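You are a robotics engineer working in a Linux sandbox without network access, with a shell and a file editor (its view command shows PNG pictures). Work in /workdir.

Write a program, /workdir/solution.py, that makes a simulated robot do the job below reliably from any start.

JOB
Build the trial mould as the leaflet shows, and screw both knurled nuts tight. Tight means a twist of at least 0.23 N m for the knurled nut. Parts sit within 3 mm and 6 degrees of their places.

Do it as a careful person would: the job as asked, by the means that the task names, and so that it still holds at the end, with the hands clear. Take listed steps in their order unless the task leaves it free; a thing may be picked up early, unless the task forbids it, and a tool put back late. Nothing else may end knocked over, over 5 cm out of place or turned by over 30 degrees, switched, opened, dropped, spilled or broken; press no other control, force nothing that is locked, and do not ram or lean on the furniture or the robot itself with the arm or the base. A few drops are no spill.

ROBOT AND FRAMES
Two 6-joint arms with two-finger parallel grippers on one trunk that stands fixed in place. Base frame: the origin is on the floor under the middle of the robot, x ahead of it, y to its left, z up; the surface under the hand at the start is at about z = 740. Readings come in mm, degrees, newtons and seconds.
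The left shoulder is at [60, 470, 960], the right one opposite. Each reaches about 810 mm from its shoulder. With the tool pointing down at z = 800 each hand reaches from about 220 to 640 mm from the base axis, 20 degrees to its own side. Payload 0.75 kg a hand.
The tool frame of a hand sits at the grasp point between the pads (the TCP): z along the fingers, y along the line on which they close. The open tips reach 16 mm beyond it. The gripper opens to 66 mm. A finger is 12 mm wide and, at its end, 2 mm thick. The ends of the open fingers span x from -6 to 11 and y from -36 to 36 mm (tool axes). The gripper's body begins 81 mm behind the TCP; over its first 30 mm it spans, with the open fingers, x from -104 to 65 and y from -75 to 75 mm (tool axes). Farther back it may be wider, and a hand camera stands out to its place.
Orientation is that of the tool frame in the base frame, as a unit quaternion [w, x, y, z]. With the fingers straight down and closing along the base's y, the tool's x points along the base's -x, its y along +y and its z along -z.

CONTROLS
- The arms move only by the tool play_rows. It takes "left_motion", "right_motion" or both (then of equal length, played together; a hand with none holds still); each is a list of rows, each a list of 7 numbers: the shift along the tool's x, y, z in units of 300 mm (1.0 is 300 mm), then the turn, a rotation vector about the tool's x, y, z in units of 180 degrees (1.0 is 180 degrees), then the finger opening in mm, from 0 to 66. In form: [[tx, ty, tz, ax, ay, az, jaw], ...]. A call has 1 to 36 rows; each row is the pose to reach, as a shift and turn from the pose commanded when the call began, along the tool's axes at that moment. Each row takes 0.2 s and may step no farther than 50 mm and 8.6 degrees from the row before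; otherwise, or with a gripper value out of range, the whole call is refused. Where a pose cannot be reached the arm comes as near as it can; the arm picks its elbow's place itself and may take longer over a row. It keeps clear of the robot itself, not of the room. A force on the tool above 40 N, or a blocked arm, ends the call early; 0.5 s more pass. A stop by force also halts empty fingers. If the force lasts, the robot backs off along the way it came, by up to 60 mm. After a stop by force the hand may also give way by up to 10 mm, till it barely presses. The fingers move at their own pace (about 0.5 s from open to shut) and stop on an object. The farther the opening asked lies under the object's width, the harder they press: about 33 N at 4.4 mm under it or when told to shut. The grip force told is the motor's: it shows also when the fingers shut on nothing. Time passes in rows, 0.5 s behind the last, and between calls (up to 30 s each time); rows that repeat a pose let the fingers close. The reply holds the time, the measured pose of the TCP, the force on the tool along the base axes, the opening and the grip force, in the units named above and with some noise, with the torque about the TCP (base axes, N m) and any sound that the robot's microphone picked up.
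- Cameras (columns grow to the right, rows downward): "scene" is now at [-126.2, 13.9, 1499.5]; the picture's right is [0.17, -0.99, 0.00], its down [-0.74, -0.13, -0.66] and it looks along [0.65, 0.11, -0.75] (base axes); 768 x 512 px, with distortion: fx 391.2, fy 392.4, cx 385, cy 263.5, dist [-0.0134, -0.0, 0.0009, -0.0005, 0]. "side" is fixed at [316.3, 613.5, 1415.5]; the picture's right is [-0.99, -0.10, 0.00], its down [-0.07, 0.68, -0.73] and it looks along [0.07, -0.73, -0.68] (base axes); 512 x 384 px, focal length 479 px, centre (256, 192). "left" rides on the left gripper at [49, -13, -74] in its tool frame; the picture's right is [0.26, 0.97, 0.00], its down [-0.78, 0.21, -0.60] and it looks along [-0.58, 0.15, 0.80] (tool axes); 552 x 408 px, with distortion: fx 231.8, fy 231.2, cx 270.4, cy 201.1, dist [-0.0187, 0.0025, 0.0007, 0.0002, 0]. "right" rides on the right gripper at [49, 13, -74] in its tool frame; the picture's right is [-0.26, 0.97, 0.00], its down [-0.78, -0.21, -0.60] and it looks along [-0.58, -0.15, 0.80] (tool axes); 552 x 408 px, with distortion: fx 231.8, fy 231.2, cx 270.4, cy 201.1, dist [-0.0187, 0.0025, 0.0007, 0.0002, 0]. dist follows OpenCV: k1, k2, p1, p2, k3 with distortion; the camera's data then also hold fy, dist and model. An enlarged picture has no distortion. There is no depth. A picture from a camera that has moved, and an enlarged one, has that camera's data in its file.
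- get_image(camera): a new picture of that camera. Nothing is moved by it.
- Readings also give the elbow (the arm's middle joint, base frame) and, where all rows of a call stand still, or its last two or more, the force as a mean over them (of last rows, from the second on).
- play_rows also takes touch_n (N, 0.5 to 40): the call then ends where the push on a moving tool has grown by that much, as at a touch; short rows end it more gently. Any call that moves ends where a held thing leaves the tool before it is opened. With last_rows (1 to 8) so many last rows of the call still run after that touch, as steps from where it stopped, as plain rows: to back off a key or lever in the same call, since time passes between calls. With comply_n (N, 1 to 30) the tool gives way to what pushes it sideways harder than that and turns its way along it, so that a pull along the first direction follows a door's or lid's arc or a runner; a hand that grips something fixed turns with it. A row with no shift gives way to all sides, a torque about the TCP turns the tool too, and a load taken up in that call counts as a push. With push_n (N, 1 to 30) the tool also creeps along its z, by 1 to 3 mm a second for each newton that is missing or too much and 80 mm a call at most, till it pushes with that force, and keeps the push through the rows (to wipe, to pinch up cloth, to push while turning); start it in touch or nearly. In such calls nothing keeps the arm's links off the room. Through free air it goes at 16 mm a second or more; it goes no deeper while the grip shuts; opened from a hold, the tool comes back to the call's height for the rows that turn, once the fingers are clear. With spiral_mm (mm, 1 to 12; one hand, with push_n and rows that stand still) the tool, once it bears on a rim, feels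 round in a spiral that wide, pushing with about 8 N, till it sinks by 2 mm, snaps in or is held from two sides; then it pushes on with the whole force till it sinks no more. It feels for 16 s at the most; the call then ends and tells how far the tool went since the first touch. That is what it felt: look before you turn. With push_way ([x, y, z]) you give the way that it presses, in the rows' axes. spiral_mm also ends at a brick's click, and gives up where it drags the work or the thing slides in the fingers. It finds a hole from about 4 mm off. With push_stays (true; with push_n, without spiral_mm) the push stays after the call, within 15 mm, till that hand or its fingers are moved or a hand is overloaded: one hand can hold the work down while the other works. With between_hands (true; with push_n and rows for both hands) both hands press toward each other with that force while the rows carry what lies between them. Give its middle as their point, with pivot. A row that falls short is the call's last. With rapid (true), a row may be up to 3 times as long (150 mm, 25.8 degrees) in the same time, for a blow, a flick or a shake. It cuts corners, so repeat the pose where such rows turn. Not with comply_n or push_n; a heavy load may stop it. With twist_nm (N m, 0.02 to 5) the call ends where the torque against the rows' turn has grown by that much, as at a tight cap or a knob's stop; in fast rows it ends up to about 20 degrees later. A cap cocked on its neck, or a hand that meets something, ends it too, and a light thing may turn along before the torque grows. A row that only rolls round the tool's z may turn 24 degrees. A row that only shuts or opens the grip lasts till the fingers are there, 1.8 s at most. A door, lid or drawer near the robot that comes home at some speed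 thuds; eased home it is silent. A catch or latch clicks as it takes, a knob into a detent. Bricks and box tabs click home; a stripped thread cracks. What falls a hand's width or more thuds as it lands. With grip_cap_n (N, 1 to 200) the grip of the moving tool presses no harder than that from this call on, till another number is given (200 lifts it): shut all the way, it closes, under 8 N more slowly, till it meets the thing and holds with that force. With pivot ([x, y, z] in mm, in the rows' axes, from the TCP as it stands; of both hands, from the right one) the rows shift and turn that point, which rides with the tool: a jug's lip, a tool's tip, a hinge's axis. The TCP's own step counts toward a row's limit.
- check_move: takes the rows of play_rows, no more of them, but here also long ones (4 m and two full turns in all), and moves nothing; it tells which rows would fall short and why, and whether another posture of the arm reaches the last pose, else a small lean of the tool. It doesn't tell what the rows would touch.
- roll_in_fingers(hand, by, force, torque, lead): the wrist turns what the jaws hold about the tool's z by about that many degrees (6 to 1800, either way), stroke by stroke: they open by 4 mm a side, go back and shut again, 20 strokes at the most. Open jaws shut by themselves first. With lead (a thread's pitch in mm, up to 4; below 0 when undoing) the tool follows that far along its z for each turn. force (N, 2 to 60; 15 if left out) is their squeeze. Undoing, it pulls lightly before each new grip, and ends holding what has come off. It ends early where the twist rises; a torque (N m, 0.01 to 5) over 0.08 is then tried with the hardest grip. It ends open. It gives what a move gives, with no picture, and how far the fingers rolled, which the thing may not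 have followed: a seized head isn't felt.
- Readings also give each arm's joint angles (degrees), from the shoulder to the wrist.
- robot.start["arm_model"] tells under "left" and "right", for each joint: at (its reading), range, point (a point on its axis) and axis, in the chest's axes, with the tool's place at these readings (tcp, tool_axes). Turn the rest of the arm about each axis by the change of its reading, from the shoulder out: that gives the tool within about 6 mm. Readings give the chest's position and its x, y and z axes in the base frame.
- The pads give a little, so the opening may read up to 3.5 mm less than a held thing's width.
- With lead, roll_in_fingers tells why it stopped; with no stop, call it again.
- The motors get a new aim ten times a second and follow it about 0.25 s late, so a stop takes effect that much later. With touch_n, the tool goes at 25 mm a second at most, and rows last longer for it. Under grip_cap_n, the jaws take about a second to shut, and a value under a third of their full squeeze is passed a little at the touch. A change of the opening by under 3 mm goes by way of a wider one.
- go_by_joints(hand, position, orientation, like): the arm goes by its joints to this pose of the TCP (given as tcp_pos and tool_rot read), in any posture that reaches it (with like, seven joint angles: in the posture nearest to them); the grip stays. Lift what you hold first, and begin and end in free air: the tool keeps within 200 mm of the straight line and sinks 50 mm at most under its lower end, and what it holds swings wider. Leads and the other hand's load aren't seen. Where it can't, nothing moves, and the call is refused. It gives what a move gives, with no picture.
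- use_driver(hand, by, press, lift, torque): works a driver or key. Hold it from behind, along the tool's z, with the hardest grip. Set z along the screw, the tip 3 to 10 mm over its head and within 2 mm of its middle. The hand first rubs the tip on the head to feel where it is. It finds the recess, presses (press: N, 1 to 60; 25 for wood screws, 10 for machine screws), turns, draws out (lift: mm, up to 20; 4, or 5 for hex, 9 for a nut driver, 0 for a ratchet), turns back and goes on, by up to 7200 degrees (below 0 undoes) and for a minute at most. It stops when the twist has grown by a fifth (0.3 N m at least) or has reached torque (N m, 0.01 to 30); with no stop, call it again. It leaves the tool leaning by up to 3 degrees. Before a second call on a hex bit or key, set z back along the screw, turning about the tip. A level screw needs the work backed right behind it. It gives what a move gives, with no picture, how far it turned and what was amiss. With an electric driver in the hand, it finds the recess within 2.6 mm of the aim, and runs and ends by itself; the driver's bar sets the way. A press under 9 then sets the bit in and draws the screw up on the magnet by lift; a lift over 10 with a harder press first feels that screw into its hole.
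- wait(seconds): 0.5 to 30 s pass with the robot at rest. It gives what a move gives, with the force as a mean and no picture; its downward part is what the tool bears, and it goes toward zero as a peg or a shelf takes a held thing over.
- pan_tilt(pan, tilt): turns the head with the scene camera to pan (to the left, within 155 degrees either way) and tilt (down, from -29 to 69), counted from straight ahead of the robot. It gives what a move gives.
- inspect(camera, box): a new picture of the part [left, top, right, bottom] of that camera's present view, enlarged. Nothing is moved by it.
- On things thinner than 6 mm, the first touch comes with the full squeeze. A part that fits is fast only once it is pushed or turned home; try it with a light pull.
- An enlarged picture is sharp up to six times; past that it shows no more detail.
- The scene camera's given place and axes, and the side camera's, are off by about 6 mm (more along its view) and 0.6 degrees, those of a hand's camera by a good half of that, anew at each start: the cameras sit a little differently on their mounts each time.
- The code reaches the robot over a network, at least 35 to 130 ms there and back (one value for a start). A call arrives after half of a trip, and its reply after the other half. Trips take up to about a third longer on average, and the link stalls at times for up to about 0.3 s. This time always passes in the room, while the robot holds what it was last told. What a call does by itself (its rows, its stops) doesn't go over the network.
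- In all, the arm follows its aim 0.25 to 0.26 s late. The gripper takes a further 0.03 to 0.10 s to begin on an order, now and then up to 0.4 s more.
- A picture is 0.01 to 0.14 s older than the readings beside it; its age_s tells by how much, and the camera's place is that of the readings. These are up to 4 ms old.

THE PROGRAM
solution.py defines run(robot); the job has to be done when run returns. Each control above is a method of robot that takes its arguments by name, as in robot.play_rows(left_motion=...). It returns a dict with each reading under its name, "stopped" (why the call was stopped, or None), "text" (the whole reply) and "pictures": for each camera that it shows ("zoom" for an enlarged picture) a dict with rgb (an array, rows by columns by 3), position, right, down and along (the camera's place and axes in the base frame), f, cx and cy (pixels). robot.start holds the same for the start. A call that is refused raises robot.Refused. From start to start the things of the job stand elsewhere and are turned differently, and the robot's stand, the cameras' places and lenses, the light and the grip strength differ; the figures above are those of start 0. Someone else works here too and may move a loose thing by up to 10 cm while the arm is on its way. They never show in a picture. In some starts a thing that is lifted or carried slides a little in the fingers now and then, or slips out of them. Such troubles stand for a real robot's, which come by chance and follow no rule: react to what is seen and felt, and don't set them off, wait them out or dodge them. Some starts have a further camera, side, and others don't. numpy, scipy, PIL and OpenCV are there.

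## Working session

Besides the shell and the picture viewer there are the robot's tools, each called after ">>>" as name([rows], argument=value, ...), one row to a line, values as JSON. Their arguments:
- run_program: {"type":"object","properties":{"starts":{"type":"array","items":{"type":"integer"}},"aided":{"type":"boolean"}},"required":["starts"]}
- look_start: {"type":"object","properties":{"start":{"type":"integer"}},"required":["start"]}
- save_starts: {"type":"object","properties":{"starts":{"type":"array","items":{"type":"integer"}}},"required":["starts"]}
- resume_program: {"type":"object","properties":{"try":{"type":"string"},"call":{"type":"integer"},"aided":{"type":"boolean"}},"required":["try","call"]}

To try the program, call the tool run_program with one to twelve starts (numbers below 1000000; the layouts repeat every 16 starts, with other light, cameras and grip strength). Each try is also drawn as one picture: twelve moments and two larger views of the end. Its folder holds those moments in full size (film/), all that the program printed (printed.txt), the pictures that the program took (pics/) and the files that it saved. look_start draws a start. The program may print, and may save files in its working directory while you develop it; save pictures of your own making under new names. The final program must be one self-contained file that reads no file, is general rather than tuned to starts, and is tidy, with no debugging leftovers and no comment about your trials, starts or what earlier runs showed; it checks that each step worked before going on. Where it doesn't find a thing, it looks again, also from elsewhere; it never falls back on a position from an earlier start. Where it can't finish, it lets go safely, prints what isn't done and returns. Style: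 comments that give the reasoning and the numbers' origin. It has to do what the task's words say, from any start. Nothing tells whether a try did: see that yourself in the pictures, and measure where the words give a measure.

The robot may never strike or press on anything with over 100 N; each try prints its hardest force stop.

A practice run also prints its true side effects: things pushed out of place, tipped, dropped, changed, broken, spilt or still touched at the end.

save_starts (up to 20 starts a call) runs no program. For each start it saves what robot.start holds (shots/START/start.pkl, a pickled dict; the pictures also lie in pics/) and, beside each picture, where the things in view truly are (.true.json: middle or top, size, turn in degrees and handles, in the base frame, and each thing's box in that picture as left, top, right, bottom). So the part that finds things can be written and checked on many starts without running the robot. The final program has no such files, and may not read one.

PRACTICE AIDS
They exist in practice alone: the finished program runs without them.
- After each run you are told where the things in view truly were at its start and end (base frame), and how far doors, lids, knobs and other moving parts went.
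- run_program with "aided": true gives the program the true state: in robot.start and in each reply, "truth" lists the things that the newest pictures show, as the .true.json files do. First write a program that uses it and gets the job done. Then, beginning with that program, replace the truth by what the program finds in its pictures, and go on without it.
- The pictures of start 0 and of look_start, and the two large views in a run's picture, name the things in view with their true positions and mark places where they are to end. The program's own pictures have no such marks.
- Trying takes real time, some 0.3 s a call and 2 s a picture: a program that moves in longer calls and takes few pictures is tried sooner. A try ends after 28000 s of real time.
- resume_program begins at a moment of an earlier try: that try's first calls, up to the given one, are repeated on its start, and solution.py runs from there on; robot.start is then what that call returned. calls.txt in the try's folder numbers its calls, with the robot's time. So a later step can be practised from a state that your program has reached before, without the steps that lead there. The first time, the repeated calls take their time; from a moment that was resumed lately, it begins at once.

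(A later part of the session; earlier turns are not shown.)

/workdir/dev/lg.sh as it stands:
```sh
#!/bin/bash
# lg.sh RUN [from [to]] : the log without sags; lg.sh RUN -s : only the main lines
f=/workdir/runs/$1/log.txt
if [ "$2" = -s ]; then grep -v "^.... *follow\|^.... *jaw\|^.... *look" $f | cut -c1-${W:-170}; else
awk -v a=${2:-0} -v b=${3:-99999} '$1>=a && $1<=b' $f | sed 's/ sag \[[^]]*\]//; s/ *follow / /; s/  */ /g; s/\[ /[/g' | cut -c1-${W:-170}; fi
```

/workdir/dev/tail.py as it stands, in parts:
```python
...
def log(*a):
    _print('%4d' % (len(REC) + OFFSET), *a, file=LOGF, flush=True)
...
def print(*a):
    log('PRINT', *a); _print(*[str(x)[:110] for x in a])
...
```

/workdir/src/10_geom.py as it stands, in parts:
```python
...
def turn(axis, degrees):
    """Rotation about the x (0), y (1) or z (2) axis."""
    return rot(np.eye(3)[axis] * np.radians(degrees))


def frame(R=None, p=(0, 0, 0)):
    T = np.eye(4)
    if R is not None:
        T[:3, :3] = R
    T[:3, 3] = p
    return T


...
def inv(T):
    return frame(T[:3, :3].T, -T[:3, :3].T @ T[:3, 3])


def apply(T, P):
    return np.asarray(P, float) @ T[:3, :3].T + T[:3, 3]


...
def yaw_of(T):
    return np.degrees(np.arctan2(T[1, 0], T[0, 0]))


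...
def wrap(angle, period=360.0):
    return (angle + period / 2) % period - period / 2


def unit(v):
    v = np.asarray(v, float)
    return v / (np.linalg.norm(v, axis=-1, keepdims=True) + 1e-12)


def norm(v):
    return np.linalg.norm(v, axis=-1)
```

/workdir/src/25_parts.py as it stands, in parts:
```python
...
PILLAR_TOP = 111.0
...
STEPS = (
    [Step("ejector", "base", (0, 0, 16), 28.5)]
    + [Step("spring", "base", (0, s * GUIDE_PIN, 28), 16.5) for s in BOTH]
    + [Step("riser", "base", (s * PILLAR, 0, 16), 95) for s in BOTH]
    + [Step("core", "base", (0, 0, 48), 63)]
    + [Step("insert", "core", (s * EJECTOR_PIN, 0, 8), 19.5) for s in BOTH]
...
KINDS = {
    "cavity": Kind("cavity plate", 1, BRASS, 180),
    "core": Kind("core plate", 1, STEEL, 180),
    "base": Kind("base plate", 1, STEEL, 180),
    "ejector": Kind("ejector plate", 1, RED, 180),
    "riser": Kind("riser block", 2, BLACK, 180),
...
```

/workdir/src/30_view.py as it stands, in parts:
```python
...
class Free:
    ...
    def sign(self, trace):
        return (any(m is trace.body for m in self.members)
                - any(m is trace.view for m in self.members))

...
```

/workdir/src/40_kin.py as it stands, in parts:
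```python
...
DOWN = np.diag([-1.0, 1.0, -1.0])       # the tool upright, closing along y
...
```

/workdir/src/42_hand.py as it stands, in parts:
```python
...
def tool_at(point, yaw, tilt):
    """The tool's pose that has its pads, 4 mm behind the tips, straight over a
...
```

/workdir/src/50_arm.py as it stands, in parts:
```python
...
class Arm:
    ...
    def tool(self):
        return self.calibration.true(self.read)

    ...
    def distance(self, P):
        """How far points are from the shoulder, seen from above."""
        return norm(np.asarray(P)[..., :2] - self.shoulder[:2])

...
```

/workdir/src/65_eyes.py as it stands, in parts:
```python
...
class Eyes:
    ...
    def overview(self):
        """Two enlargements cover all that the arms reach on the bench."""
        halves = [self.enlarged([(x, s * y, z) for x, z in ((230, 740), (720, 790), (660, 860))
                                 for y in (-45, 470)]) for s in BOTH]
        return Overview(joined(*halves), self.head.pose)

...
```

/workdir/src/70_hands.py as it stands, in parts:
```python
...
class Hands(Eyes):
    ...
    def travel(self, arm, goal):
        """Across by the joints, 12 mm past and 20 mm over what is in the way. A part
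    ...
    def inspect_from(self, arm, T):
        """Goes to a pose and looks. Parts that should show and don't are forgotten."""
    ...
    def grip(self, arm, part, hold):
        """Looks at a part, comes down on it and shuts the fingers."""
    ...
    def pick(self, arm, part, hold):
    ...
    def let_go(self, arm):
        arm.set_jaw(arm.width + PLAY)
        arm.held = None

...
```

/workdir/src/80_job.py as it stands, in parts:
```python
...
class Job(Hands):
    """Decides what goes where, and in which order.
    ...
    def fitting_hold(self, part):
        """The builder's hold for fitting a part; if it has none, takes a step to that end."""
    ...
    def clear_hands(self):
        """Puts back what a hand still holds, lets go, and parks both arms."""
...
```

```bash
cd /workdir; grep -n "left the tool" runs/037_start111/log.txt | head -2; n=$(grep "left the tool" runs/037_start111/log.txt | head -1 | awk '{print $1}'); W=190 dev/lg.sh 037_start111 $((n-12)) $((n+22)); python dev/slips.py 037
```

```text
218: 195 play_rows {} STOP stopped in row 14 (left hand): the held thing left the tool; the commanded pose is now the measured one | left joints allow a turn about the tool's z of: [110.0, -230.0] / stopped in row 14 (left hand): the held thing left the tool; the commanded pose is now the measured one
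220: 195 PRINT Looking again: the left arm stopped in row 14 (left hand): the held thing left the tool; the commanded pose is now the measured one.
 183 l 3 to [551. 261. 796.] miss [-0.1 0. 3.3 -0. 0. -0. ] F [-5. 1.8 7.6] w 13.7
 183 sunk spring from [0.4 -0.1 20.4] short 0.0 [0.7 -0.6 -0.7 -0. -0.2 0.4]
 184 l 1 to [551. 261. 797.] miss [0. 0. 1.1 0.1 0.1 -0.2] F [-6.7 1.8 0.4] w 13.7
 185 jaw 23.7 -> 23.6 0.0 moved [0.5 -0.5 0.2 -0.1 -0.1 0.2]
 186 l 5 to [553. 261. 833.] miss [1.4 0.2 1.5 0. -0.4 -0.3] F [1.6 0.5 -2.9] w 23.6
 187 look l innov [0.1 -0.1 0.2 -0. -0.1 -0. ] grip BA79/202 ri88/102 bu79/34 co92/50 EJ73/220 SP80/78
 187 on pins 33 [0.2 0.1 1. 0.3 -0.1 0. ]
 187 PICK left riser tilt 0 at [351.6 128.2 775.5]
 188 l 11 to [358. 118. 804.] miss [1.9 -3.5 1.8 -0.2 -0.3 0. ] F [1. -0.2 2.4] w 65.6
 189 look l innov [-0.3 -0. 0.3 -0.1 0. 0. ] grip ca83/235 ri77/238 ri90/21 ri85/34 bl79/106 bu82/64 sp67/88
 190 l 6 to [356. 120. 794.] miss [-0.5 -1.9 1.2 -0.3 -0.2 0.1] F [0.3 -0.2 1.7] w 65.6
 191 l 6 to [357. 123. 793.] miss [1. 1.3 -0.3 0.2 0.1 -0.1] F [0.9 0.3 1.9] w 65.6
 192 l 5 to [358. 123. 776.] miss [0.5 -0.4 -0.5 0.1 0.1 -0. ] F [-0.7 -0.2 2. ] w 65.6
 193 jaw 44 -> 56.2 33.4 moved [0. 0.2 -0.6 0. 0. 0. ]
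 194 l 5 to [358. 122. 801.] miss [0.9 -1.4 1.2 -0.4 -0.4 0. ] F [-0.4 -1.4 -7.4] w 56.2
 194 FIT left riser
 195 play_rows {} STOP stopped in row 14 (left hand): the held thing left the tool; the commanded pose is now the measured one | left joints allow a turn about the tool's z of: [110.0, -230.
 195 l 13 to [527. 309. 908.] miss [-3. -1.2 8.9 0.3 0.2 -0.3] F [0.8 -0.2 -1. ] w 44.0
 195 PRINT Looking again: the left arm stopped in row 14 (left hand): the held thing left the tool; the commanded pose is now the measured one.
 195 SURVEY []
 196 jaw 54.0 -> 53.9 0.1 moved [-0.6 -0.1 0.2 0.1 0.2 -0. ]
 197 l 1 to [527. 309. 909.] miss [0.7 -0.3 -0. 0. -0.3 0. ] F [2.1 -0.6 1.3] w 53.9
 199 l 12 to [263. 522. 1064.] miss [-3.3 0.1 2.8 0.3 -1.2 -0. ] F [3.6 0.5 2. ] w 53.9
 201 find riser 0.16 [602.4 -238. 753. ] 90
 202 l 13 to [531. 306. 881.] miss [2.4 -3.1 -4.2 0.3 0.1 -0.2] F [-7.8 2.2 -0.5] w 38.2
 203 look l innov [0.1 -0. 0. -0.1 -0.1 -0. ] grip BA76/399 in68/45 in89/31 nu67/30 nu67/36 bu79/30 co92/208 EJ79/150 SP64/41 SP70/46
 204 look l innov [0.1 -0. 0. 0. -0. -0. ] grip BA77/398 in67/45 in89/30 nu67/30 nu67/36 bu79/30 co92/208 EJ79/149 SP68/41 SP70/46
 204 on pins -41 [-2.5 0.3 29.4 -1. -0.8 -0. ]
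 205 l 5 to [531. 312. 885.] miss [-0.7 2.7 -0.2 0.1 0.3 0.4] F [8. -2.6 -1.2] w 38.2
 206 look l innov [-0.1 -0. 0.3 0.2 0.1 -0. ] grip BA76/259 ri82/148 bl90/26 co88/29 EJ81/128 SP84/30 SP58/31
 207 look l innov [0. 0.1 0.1 -0. -0. 0. ] grip BA75/256 ri82/149 bl90/27 co88/29 EJ82/128 SP83/29 SP59/31
 207 on pins -32 [1. 1.7 -1. -0.9 -0. -0.6]
 208 l 7 to [526. 309. 885.] miss [-1.5 -0.3 -0. -0. 0.3 -0.3] F [4. -1.5 -2.2] w 38.2
 209 look l innov [0.2 -0.1 -0.2 -0.1 -0.1 0.1] grip ca90/124 BA75/318 ri69/105 ri84/49 bl83/65 bu76/29 sp65/41 co89/241 EJ82/123 SP66/45 SP66/37
 210 look l innov [0. 0. 0.1 -0. 0. -0. ] grip ca90/124 BA74/318 ri69/105 ri84/49 bl84/65 bu77/29 sp64/41 co89/240 EJ83/123 SP64/45 SP64/37
 210 on pins -39 [1. -1.1 15.5 -0.7 0.2 -0.8]
 210 find riser 0.16 [602.4 -238. 753. ] 90
 210 surveyed ['riser'] []
 210 PICK left riser tilt 0 at [455.7 206.3 775.5]
 211 l 11 to [460. 203. 801.] miss [-2.1 0.1 -0.6 -0.1 0.2 0.2] F [0.8 -0.4 1.6] w 65.8
 212 look l innov [-0.1 -0.1 0.2 -0.1 0.1 -0. ] grip BA52/348 ri68/233 bl82/118 co89/242 EJ50/151 SP71/32
 213 l 6 to [462. 204. 792.] miss [-0. 0.6 -1.2 -0.1 -0.1 -0.3] F [0.1 -0.4 2.2] w 65.8
 214 l 4 to [462. 204. 777.] miss [0. -0.1 1. 0. 0. -0. ] F [0.8 -0.3 1.9] w 65.8
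 215 jaw 44 -> 55.8 33.2 moved [-0.2 0.1 -0.3 -0.1 0.1 -0. ]
 216 l 5 to [461. 204. 802.] miss [-0.4 -0.2 0.6 -0. -0.1 0. ] F [1. -0.1 -8. ] w 55.8
 216 FIT left riser
 217 l 11 to [531. 309. 901.] miss [1.5 0.1 0.8 0.2 -0. 0.1] F [-2.9 0.7 -0.9] w 55.8
037_start111 194 riser block row 14  / 14 [(0.0, 66, 0, 1), (1.1, 56, 33, 0), (2.8, 56, 34, 26), (6.5, 44, 0, 133)] went [170. 186.] tilt 2 land [140.  80.  25.] 18
```

View /workdir/runs/037_start111/film.png

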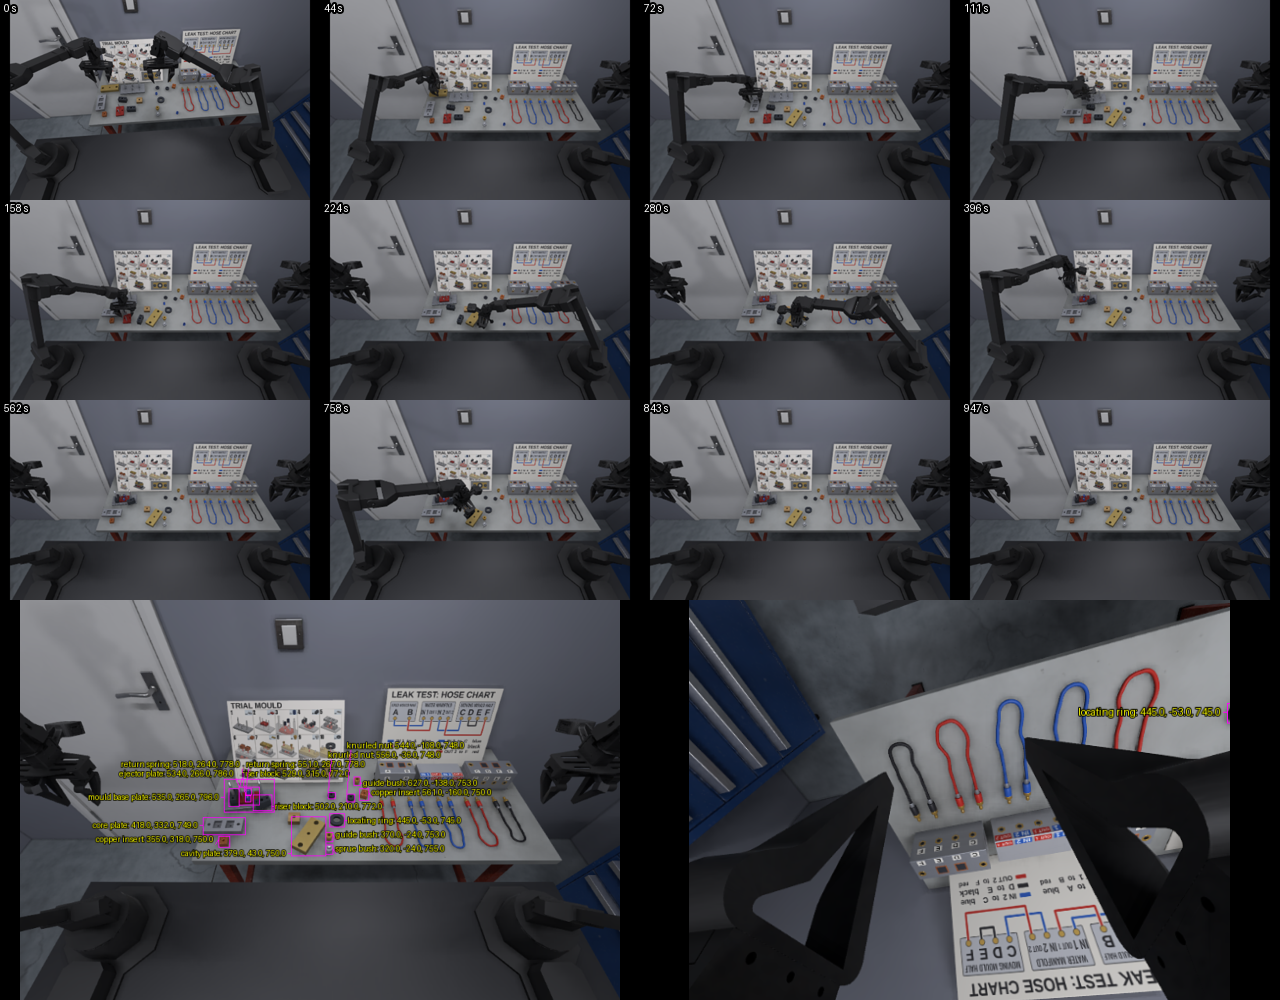

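```bash
cd /workdir && cat > dev/x_drop.py <<'E'

# dev only: lets parts fall near the mould and records what is seen
def _build(self):
    rng = np.random.default_rng(SEED); out = []; bench = self.bench
    for kind in DROPS:
        try:
            arm = self.builder
            part = min((p for p in bench.loose if p.kind == kind), key=lambda p: arm.distance(p.place))
            for _ in range(5):
                if hold := self.fitting_hold(part): break
            self.pick(arm, part, hold)
            step = [s for s in STEPS if s.kind == kind][rng.integers(KINDS[kind].count)]
            seat = apply(bench.mould[0].pose, np.array(step.seat) * (1, 1, 0))
            way = unit((arm.tool[:3, 3] - seat) * (1, 1, 0)); back = rng.uniform(10, 60)
            T = frame(turn(2, yaw_of(arm.tool) + 180 + rng.uniform(-30, 30)) @ DOWN, seat + way * back + (0, 0, PILLAR_TOP + 22 + arm.grip[2, 3]))
            self.travel(arm, T); self.let_go(arm); bench.parts.remove(part)
            self.clear_hands(); v = self.overview(); views = [(dict(rgb=v.rgb, f=v.f[0], cx=v.centre[0] + .5, cy=v.centre[1] + .5), v.pose, [])]
            truth = [t for n, k, r in REC[-2:] for t in r['truth']]
            for yaw, up in ((0, 150), (60, 150)):
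                arm.jaw = 66.0
                try: self.inspect_from(arm, tool_at(bench.mould[0].place + (0, 0, up), wrap(yaw_of(bench.mould[0].pose), 180) + yaw * np.sign(-arm.side), 0))
                except Trouble as e: log(e); continue
                views.append((arm.picture, arm.view.pose, (arm.tool, arm.width))); truth += REC[-1][2]['truth']
            out.append((kind, views, [(p.kind, p.pose) for p in bench.parts], len(bench.mould), bench.foreign, truth))
            ts = [t for t in truth if t['name'] == part.name and not any(norm(p.middle - t['centre']) < 15 and p.kind == kind for p in bench.parts)]
            print(kind, int(back), {(tuple(apply(inv(bench.mould[0].pose), t['centre']).round()), t.get('tilt')) for t in ts}.__repr__().replace('np.float64', ''))
        except Trouble as e:
            print('TROUBLE', kind, e); self.clear_hands()
    pickle.dump(out, open('drops.pkl', 'wb'))
Job.build = _build
E
for r in 112 116 117; do echo $r $(grep -E "FIT" runs/037_start$r/log.txt | awk '{printf "%s:%s ",$1,$4}'); ls runs/037_start$r | grep "^s0" | tr -d 's.z' | tr '\n' ' '; echo; done
```

```text
112 95:ejector 113:spring 136:spring 177:riser 224:riser 271:core 312:insert 336:insert 374:cavity 400:bush 422:bush 441:sprue 459:ring 496:nut 597:nut
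0008 0023 0036 0049 0076 0089 0107 0130 0153 0169 0200 0215 0247 0262 0291 0306 0329 0349 0365 0393 0415 0435 0453 0473 0489 0589 
116 114:ejector 134:spring 153:spring 172:riser 218:riser 279:core 307:insert 346:insert 386:cavity 416:bush 454:bush 495:sprue 513:ring 532:nut 646:nut
0008 0023 0037 0075 0088 0105 0127 0147 0165 0193 0209 0241 0255 0271 0300 0321 0337 0359 0376 0409 0430 0446 0471 0487 0507 0525 0637 
117 145:ejector 178:spring 197:spring 215:riser 244:riser 295:core 335:insert 368:insert 432:cavity 470:bush 496:bush 516:sprue 537:ring 558:nut 670:nut
0008 0012 0015 0029 0042 0055 0069 0107 0120 0136 0158 0171 0191 0209 0238 0268 0286 0315 0328 0348 0362 0383 0411 0424 0464 0488 0510 0531 0552 0662 
```

```bash
cd /workdir; ls; ls src dev; wc -l src/*.py; ls runs | tail -5; cat dev/x_drop.py
```

```text
dev
pics
runs
shots
solution.py
src
start0
dev:
build.py
clean.py
common.py
dims.py
draw.py
ed.py
exp_base.py
exp_drop.py
fingers.py
jb.py
layouts.py
lg.sh
lint.py
mk.py
mont.py
nuts.py
old_joints.py
plot.py
replay.py
rp_exp.py
sheet.py
slips.py
stats.py
t1.py
t_cal.py
t_fall.py
t_find.py
t_gp.py
t_map.py
t_mc.py
t_plan.py
t_seat.py
t_shape.py
tail.py
tr.py
truth.py
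x_drop.py

src:
00_head.py
10_geom.py
20_shape.py
25_parts.py
30_view.py
35_find.py
40_kin.py
42_hand.py
50_arm.py
55_bench.py
60_plan.py
65_eyes.py
70_hands.py
80_job.py
    21 src/00_head.py
    78 src/10_geom.py
    97 src/20_shape.py
   118 src/25_parts.py
   292 src/30_view.py
   182 src/35_find.py
    48 src/40_kin.py
   122 src/42_hand.py
   212 src/50_arm.py
   168 src/55_bench.py
   265 src/60_plan.py
   203 src/65_eyes.py
   334 src/70_hands.py
   217 src/80_job.py
  2357 total
036_start115
037_start111
037_start112
037_start116
037_start117

# dev only: lets parts fall near the mould and records what is seen
def _build(self):
    rng = np.random.default_rng(SEED); out = []; bench = self.bench
    for kind in DROPS:
        try:
            arm = self.builder
            part = min((p for p in bench.loose if p.kind == kind), key=lambda p: arm.distance(p.place))
            for _ in range(5):
                if hold := self.fitting_hold(part): break
            self.pick(arm, part, hold)
            step = [s for s in STEPS if s.kind == kind][rng.integers(KINDS[kind].count)]
            seat = apply(bench.mould[0].pose, np.array(step.seat) * (1, 1, 0))
            way = unit((arm.tool[:3, 3] - seat) * (1, 1, 0)); back = rng.uniform(10, 60)
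            T = frame(turn(2, yaw_of(arm.tool) + 180 + rng.uniform(-30, 30)) @ DOWN, seat + way * back + (0, 0, PILLAR_TOP + 22 + arm.grip[2, 3]))
            self.travel(arm, T); self.let_go(arm); bench.parts.remove(part)
            self.clear_hands(); v = self.overview(); views = [(dict(rgb=v.rgb, f=v.f[0], cx=v.centre[0] + .5, cy=v.centre[1] + .5), v.pose, [])]
            truth = [t for n, k, r in REC[-2:] for t in r['truth']]
            for yaw, up in ((0, 150), (60, 150)):
                arm.jaw = 66.0
                try: self.inspect_from(arm, tool_at(bench.mould[0].place + (0, 0, up), wrap(yaw_of(bench.mould[0].pose), 180) + yaw * np.sign(-arm.side), 0))
                except Trouble as e: log(e); continue
                views.append((arm.picture, arm.view.pose, (arm.tool, arm.width))); truth += REC[-1][2]['truth']
            out.append((kind, views, [(p.kind, p.pose) for p in bench.parts], len(bench.mould), bench.foreign, truth))
            ts = [t for t in truth if t['name'] == part.name and not any(norm(p.middle - t['centre']) < 15 and p.kind == kind for p in bench.parts)]
            print(kind, int(back), {(tuple(apply(inv(bench.mould[0].pose), t['centre']).round()), t.get('tilt')) for t in ts}.__repr__().replace('np.float64', ''))
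        except Trouble as e:
            print('TROUBLE', kind, e); self.clear_hands()
    pickle.dump(out, open('drops.pkl', 'wb'))
Job.build = _build
```

```bash
cd /workdir; cat src/00_head.py src/10_geom.py src/20_shape.py src/25_parts.py
```

```text
"""Builds the trial mould of the leaflet and screws its two nuts tight.

The head's camera finds the parts by colour and outline. The fits have about half
a millimetre of play, while the soft arms are truly some millimetres and degrees
from where they are read; so before every grip and every fit the hand's own camera
matches the parts' shapes to its picture, and the move is made from what it saw.
Whenever a step isn't seen or felt to have worked, the bench is surveyed anew and
the job goes on from what is there.

Lengths are in mm, and poses are 4 x 4 matrices in the robot's base frame.
"""

import collections
import functools
import itertools

import cv2
import numpy as np
from scipy.linalg import block_diag
from scipy.spatial import ConvexHull
from scipy.spatial.transform import Rotation


# --------------------------------------------------------------------------
# Frames
# --------------------------------------------------------------------------

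def rot(vec):
    """Rotation matrix of a rotation vector (radians)."""
    return cv2.Rodrigues(np.asarray(vec, float).reshape(3))[0]


def rotvec(R):
    return Rotation.from_matrix(R).as_rotvec()


def turn(axis, degrees):
    """Rotation about the x (0), y (1) or z (2) axis."""
    return rot(np.eye(3)[axis] * np.radians(degrees))


def frame(R=None, p=(0, 0, 0)):
    T = np.eye(4)
    if R is not None:
        T[:3, :3] = R
    T[:3, 3] = p
    return T


def upright(x, y, z, yaw=0.0):
    return frame(turn(2, yaw), (x, y, z))


def inv(T):
    return frame(T[:3, :3].T, -T[:3, :3].T @ T[:3, 3])


def apply(T, P):
    return np.asarray(P, float) @ T[:3, :3].T + T[:3, 3]


def shifted(T, d):
    return frame(T[:3, :3], T[:3, 3] + d)


def raised(T, mm):
    return shifted(T, (0, 0, mm))


def nudged(T, step, about):
    """T after a small shift step[:3] and a turn step[3:] about a point."""
    R = rot(step[3:])
    return frame(R @ T[:3, :3], R @ (T[:3, 3] - about) + about + step[:3])


def gap(A, B):
    """The shift (mm) and turn (radians) that lead from pose A to pose B."""
    return np.r_[B[:3, 3] - A[:3, 3], rotvec(B[:3, :3] @ A[:3, :3].T)]


def yaw_of(T):
    return np.degrees(np.arctan2(T[1, 0], T[0, 0]))


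def lean_of(T):
    return np.degrees(np.arccos(np.clip(T[2, 2], -1, 1)))


def wrap(angle, period=360.0):
    return (angle + period / 2) % period - period / 2


def unit(v):
    v = np.asarray(v, float)
    return v / (np.linalg.norm(v, axis=-1, keepdims=True) + 1e-12)


def norm(v):
    return np.linalg.norm(v, axis=-1)


# --------------------------------------------------------------------------
# Shapes: solids that hide things, and the edges that a camera sees of them
# --------------------------------------------------------------------------

def rectangle(x0, x1, y0, y1, z):
    return np.array([(x0, y0, z), (x1, y0, z), (x1, y1, z), (x0, y1, z)], float)


def box(x0, x1, y0, y1, z0, z1):
    return np.vstack([rectangle(x0, x1, y0, y1, z0), rectangle(x0, x1, y0, y1, z1)])


def circle(x, y, r, z, n):
    a = np.arange(n) * 2 * np.pi / n
    return np.c_[x + r * np.cos(a), y + r * np.sin(a), np.full(n, z)]


class Shape:
    """Blocks (two rectangles, joined) and turned pieces (x, y, [(r, z), ...]
    from the bottom up), with further edges: circles (x, y, r, z) and
    rectangles. The top sunk mm of a block hide nothing.
    """

    SPACING = 0.5                       # mm between the samples of an edge

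    def __init__(self, blocks=(), turned=(), circles=(), rectangles=(), sunk=0.0):
        lines, circles, cylinders = [], list(circles), []
        self.barrels, self.planes, self.solids = [], [], list(blocks)
        for corners in [b[i:i + 4] for b in blocks for i in (0, 4)] + list(rectangles):
            lines += zip(corners, np.roll(corners, 1, 0))
        for corners in blocks:
            lines += zip(corners[:4], corners[4:])
            lowered = corners - np.repeat([[0, 0, 0], [0, 0, sunk]], 4, 0)
            self.planes.append(np.unique(ConvexHull(lowered).equations.round(6), axis=0))
        for x, y, profile in turned:
            circles += [(x, y, r, z) for r, z in profile]
            for (r0, z0), (r1, z1) in zip(profile, profile[1:]):
                if z1 > z0:
                    cylinders.append((x, y, min(r0, r1), z0, z1))
                    self.solids.append(np.vstack([circle(x, y, r0, z0, 16),
                                                  circle(x, y, r1, z1, 16)]))
                if r0 == r1:
                    self.barrels.append((x, y, r0, z0, z1))
        edges = [self._line(*ends) for ends in lines] + [self._circle(*c) for c in circles]
        self.cylinders = np.array(cylinders, float).reshape(-1, 5)
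        self.points = np.vstack([p for p, _ in edges])
        self.tangents = np.vstack([t for _, t in edges])
        self.corners = np.vstack(self.solids)
        self.low, self.high = self.corners.min(0), self.corners.max(0)
        self.middle = (self.low + self.high) / 2
        self.radius = norm(self.corners - self.middle).max()

    def _line(self, a, b):
        a, b = np.array(a, float), np.array(b, float)
        n = max(2, int(norm(b - a) / self.SPACING))
        s = (np.arange(n) + 0.5) / n
        return a + s[:, None] * (b - a), np.tile(unit(b - a), (n, 1))

    def _circle(self, x, y, r, z):
        points = circle(x, y, r, z, max(24, int(2 * np.pi * r / self.SPACING)))
        return points, np.cross([0, 0, 1], points - (x, y, z)) / r

    def edges(self, eye):
        """Edge samples and their tangents, with the cylinders' outlines as
        they are seen from eye."""
        edges = [(self.points, self.tangents)]
        for x, y, r, z0, z1 in self.barrels:
            d = np.hypot(eye[0] - x, eye[1] - y)
            if d > 1.05 * r:
                towards = np.arctan2(eye[1] - y, eye[0] - x)
                for a in towards + np.array([1, -1]) * np.arccos(r / d):
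                    p = (x + r * np.cos(a), y + r * np.sin(a))
                    edges.append(self._line(p + (z0,), p + (z1,)))
        return np.vstack([p for p, _ in edges]), np.vstack([t for _, t in edges])

    def hides(self, P, eye, grow):
        """Which of the points P lie behind a solid grown by so many mm."""
        D = eye - P
        D = np.where(np.abs(D) < 1e-9, 1e-9, D)
        hidden = np.zeros(len(P), bool)
        for planes in self.planes:
            rate = D @ planes[:, :3].T + 1e-9
            cross = (grow - planes[:, 3] - P @ planes[:, :3].T) / rate
            hidden |= np.where(rate < 0, cross, 0).max(1) < np.where(rate > 0, cross, 1).min(1)
        for x, y, r, z0, z1 in self.cylinders:
            Q = P[:, :2] - (x, y)
            dd = (D[:, :2] ** 2).sum(1)
            mid = -(Q * D[:, :2]).sum(1) / dd
            half = mid ** 2 - ((Q ** 2).sum(1) - (r + grow) ** 2) / dd
            half = np.sqrt(np.maximum(half, 0))
            a, b = (z0 - grow - P[:, 2]) / D[:, 2], (z1 + grow - P[:, 2]) / D[:, 2]
            enter = np.maximum(mid - half, np.minimum(a, b))
            leave = np.minimum(mid + half, np.maximum(a, b))
            hidden |= np.maximum(enter, 0) < np.minimum(leave, 1)
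        return hidden


# --------------------------------------------------------------------------
# The parts. Sizes in mm, measured in enlarged pictures; each shape's origin is
# the middle of its underside.
# --------------------------------------------------------------------------

TABLE = 740.0
BOTH = (1, -1)
PILLAR = 50.0               # the pillars stand this far from the middle, along x
PILLARS = [(s * PILLAR, 0, 0) for s in BOTH]
GUIDE_PIN = 16.0            # the springs' pins, along y
EJECTOR_PIN = 21.0          # the ejector's pins and the inserts' pockets, along x


def slab(length, width, height):
    return box(-length / 2, length / 2, -width / 2, width / 2, 0, height)


SHAPES = {
    "base": Shape(
        [slab(176, 84, 15)],
        [(s * PILLAR, 0, [(4.9, 16), (4.9, 94), (4, 94), (4, 109.7), (3.4, 110.8)]) for s in BOTH]
        + [(0, s * GUIDE_PIN, [(3.7, 16), (3.7, 43.6), (3, 44.4)]) for s in BOTH]
        + [(s * PILLAR, -s * 19, [(2.2, 16), (2.2, 22)]) for s in BOTH]),
    "ejector": Shape(
        [slab(70, 50, 11.7)],
        [(s * EJECTOR_PIN, 0, [(2.4, 11.7), (2.4, 58.5), (1.6, 59.5)]) for s in BOTH],
        [(0, s * GUIDE_PIN, 4.6, 11.7) for s in BOTH]),
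    "spring": Shape([], [(0, 0, [(7.1, 0.5), (7.1, 18.6)])], [(0, 0, 5.1, 18.6)]),
    "riser": Shape([slab(26, 56, 32)], [],
                   [(0, y, r, z) for y, r in ((-19, 3.6), (0, 5.5), (19, 3.6)) for z in (0, 32)]),
    "core": Shape(
        [slab(128, 56, 18)], [], [(s * PILLAR, 0, 5.3, 18) for s in BOTH],
        [rectangle(-13.3, 13.3, -15.3, 15.3, 18) + (s * EJECTOR_PIN, 0, 0) for s in BOTH]),
    "insert": Shape([slab(26, 30, 19.5)], [], [(0, 0, 3.7, 0), (0, 0, 3.7, 17)],
                    [rectangle(-11, 11, -12.6, 12.6, 19.5)], sunk=2.5),
    "cavity": Shape([slab(128, 56, 20)], [],
                    [(s * PILLAR, 0, 8.2, 20) for s in BOTH] + [(0, 0, 5.2, 20)]),
    "bush": Shape([], [(0, 0, [(7.9, 0.6), (7.9, 15.8), (11.9, 15.8), (11.9, 25.7)])],
                  [(0, 0, 5.3, 0.6), (0, 0, 5.3, 26)]),
    "sprue": Shape([], [(0, 0, [(4.9, 0.6), (4.9, 15.5), (11.8, 15.5), (11.8, 29), (11, 29.7)])],
                   [(0, 0, 7, 29.7)]),
    "ring": Shape([], [(0, 0, [(24.9, 0), (24.9, 10.4)])], [(0, 0, 12.7, 10.4)]),
    "nut": Shape([], [(0, 0, [(8.2, 0), (8.2, 7), (13.9, 7), (13.9, 16.6)])],
                 [(0, 0, 4, 0), (0, 0, 4, 16.6)]),
    "block": Shape([slab(40, 40, 19)], [], [(0, 0, 5.5, 19)]),
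}
TALLEST = 60.0              # of the loose parts
PILLAR_TOP = 111.0
TIGHT, JUST_TIGHT = 0.34, 0.26      # N m: half more than the 0.23 asked, and 0.03 more
WEIGHTS = collections.defaultdict(lambda: 0.3, ejector=1.0, riser=3.0, core=3.3, cavity=3.3)
FINISHED = Shape([slab(176, 84, 16), slab(128, 56, 97), slab(128, 28, 113)])

# How a part that has slipped may come to rest, besides upright: turned about its
# x (0) or y (1) axis by so many degrees. The odd angles are for a part that lies
# on both its rims.
FALLS = {
    "spring": [(1, 90)],
    "riser": [(0, 90), (1, 90)],
    "insert": [(0, 90), (1, 90), (1, 180)],
    "bush": [(1, 76), (1, 90), (1, 180)],
    "sprue": [(1, 66), (1, 90), (1, 180)],
    "nut": [(1, 51), (1, 90), (1, 180)],
}


def resting(shape, R):
    """The pose of a shape in the attitude R on level ground, its middle over the origin."""
    return frame(R, np.r_[-(R @ shape.middle)[:2], -(shape.corners @ R[2]).min()])


def rests_of(kind):
    return [np.eye(4)] + [resting(SHAPES[kind], turn(*fall)) for fall in FALLS.get(kind, [])]


# The leaflet's steps. A part's seat is given on the part that locates it; entry
# is the height over the seat at which it first meets pins or the rim of a hole.
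Step = collections.namedtuple("Step", "kind on seat entry")
STEPS = (
    [Step("ejector", "base", (0, 0, 16), 28.5)]
    + [Step("spring", "base", (0, s * GUIDE_PIN, 28), 16.5) for s in BOTH]
    + [Step("riser", "base", (s * PILLAR, 0, 16), 95) for s in BOTH]
    + [Step("core", "base", (0, 0, 48), 63)]
    + [Step("insert", "core", (s * EJECTOR_PIN, 0, 8), 19.5) for s in BOTH]
    + [Step("cavity", "base", (0, 0, 66), 45)]
    + [Step("bush", "base", (s * PILLAR, 0, 70), 41) for s in BOTH]
    + [Step("sprue", "cavity", (0, 0, 4.5), 15.5)]
    + [Step("ring", "sprue", (0, 0, 15.5), 14.5)]
    + [Step("nut", "base", (s * PILLAR, 0, 96), 15) for s in BOTH])

# Colours as logarithms of their ratio to the table's, which takes out light and
# colour cast: brightness, red over green, green over blue; then their spreads.
STEEL = np.array([[-0.1, -0.02, -0.05], [0.4, 0.035, 0.03]])
BLACK = np.array([[-1.0, -0.04, -0.09], [0.5, 0.08, 0.1]])
RED = np.array([[-0.8, 1.0, 0.08], [0.6, 0.35, 0.18]])
BLUE = np.array([[-0.75, -0.3, -0.55], [0.6, 0.2, 0.27]])
BRASS = np.array([[-0.45, 0.17, 0.56], [0.7, 0.07, 0.25]])
COPPER = np.array([[-0.5, 0.46, 0.42], [0.7, 0.14, 0.2]])
TAN = np.array([[-0.25, 0.24, 0.36], [0.6, 0.08, 0.14]])

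# For each kind: its name, how many there are, its colour, and the turn after
# which it looks the same again (0 for round things).
Kind = collections.namedtuple("Kind", "name count colour period")
KINDS = {
    "cavity": Kind("cavity plate", 1, BRASS, 180),
    "core": Kind("core plate", 1, STEEL, 180),
    "base": Kind("base plate", 1, STEEL, 180),
    "ejector": Kind("ejector plate", 1, RED, 180),
    "riser": Kind("riser block", 2, BLACK, 180),
    "ring": Kind("locating ring", 1, BLACK, 0),
    "block": Kind("wooden block", 1, TAN, 90),
    "insert": Kind("copper insert", 2, COPPER, 180),
    "nut": Kind("knurled nut", 2, BLACK, 0),
    "bush": Kind("guide bush", 2, BRASS, 0),
    "spring": Kind("return spring", 2, BLUE, 0),
    "sprue": Kind("sprue bush", 1, STEEL, 0),
}
```

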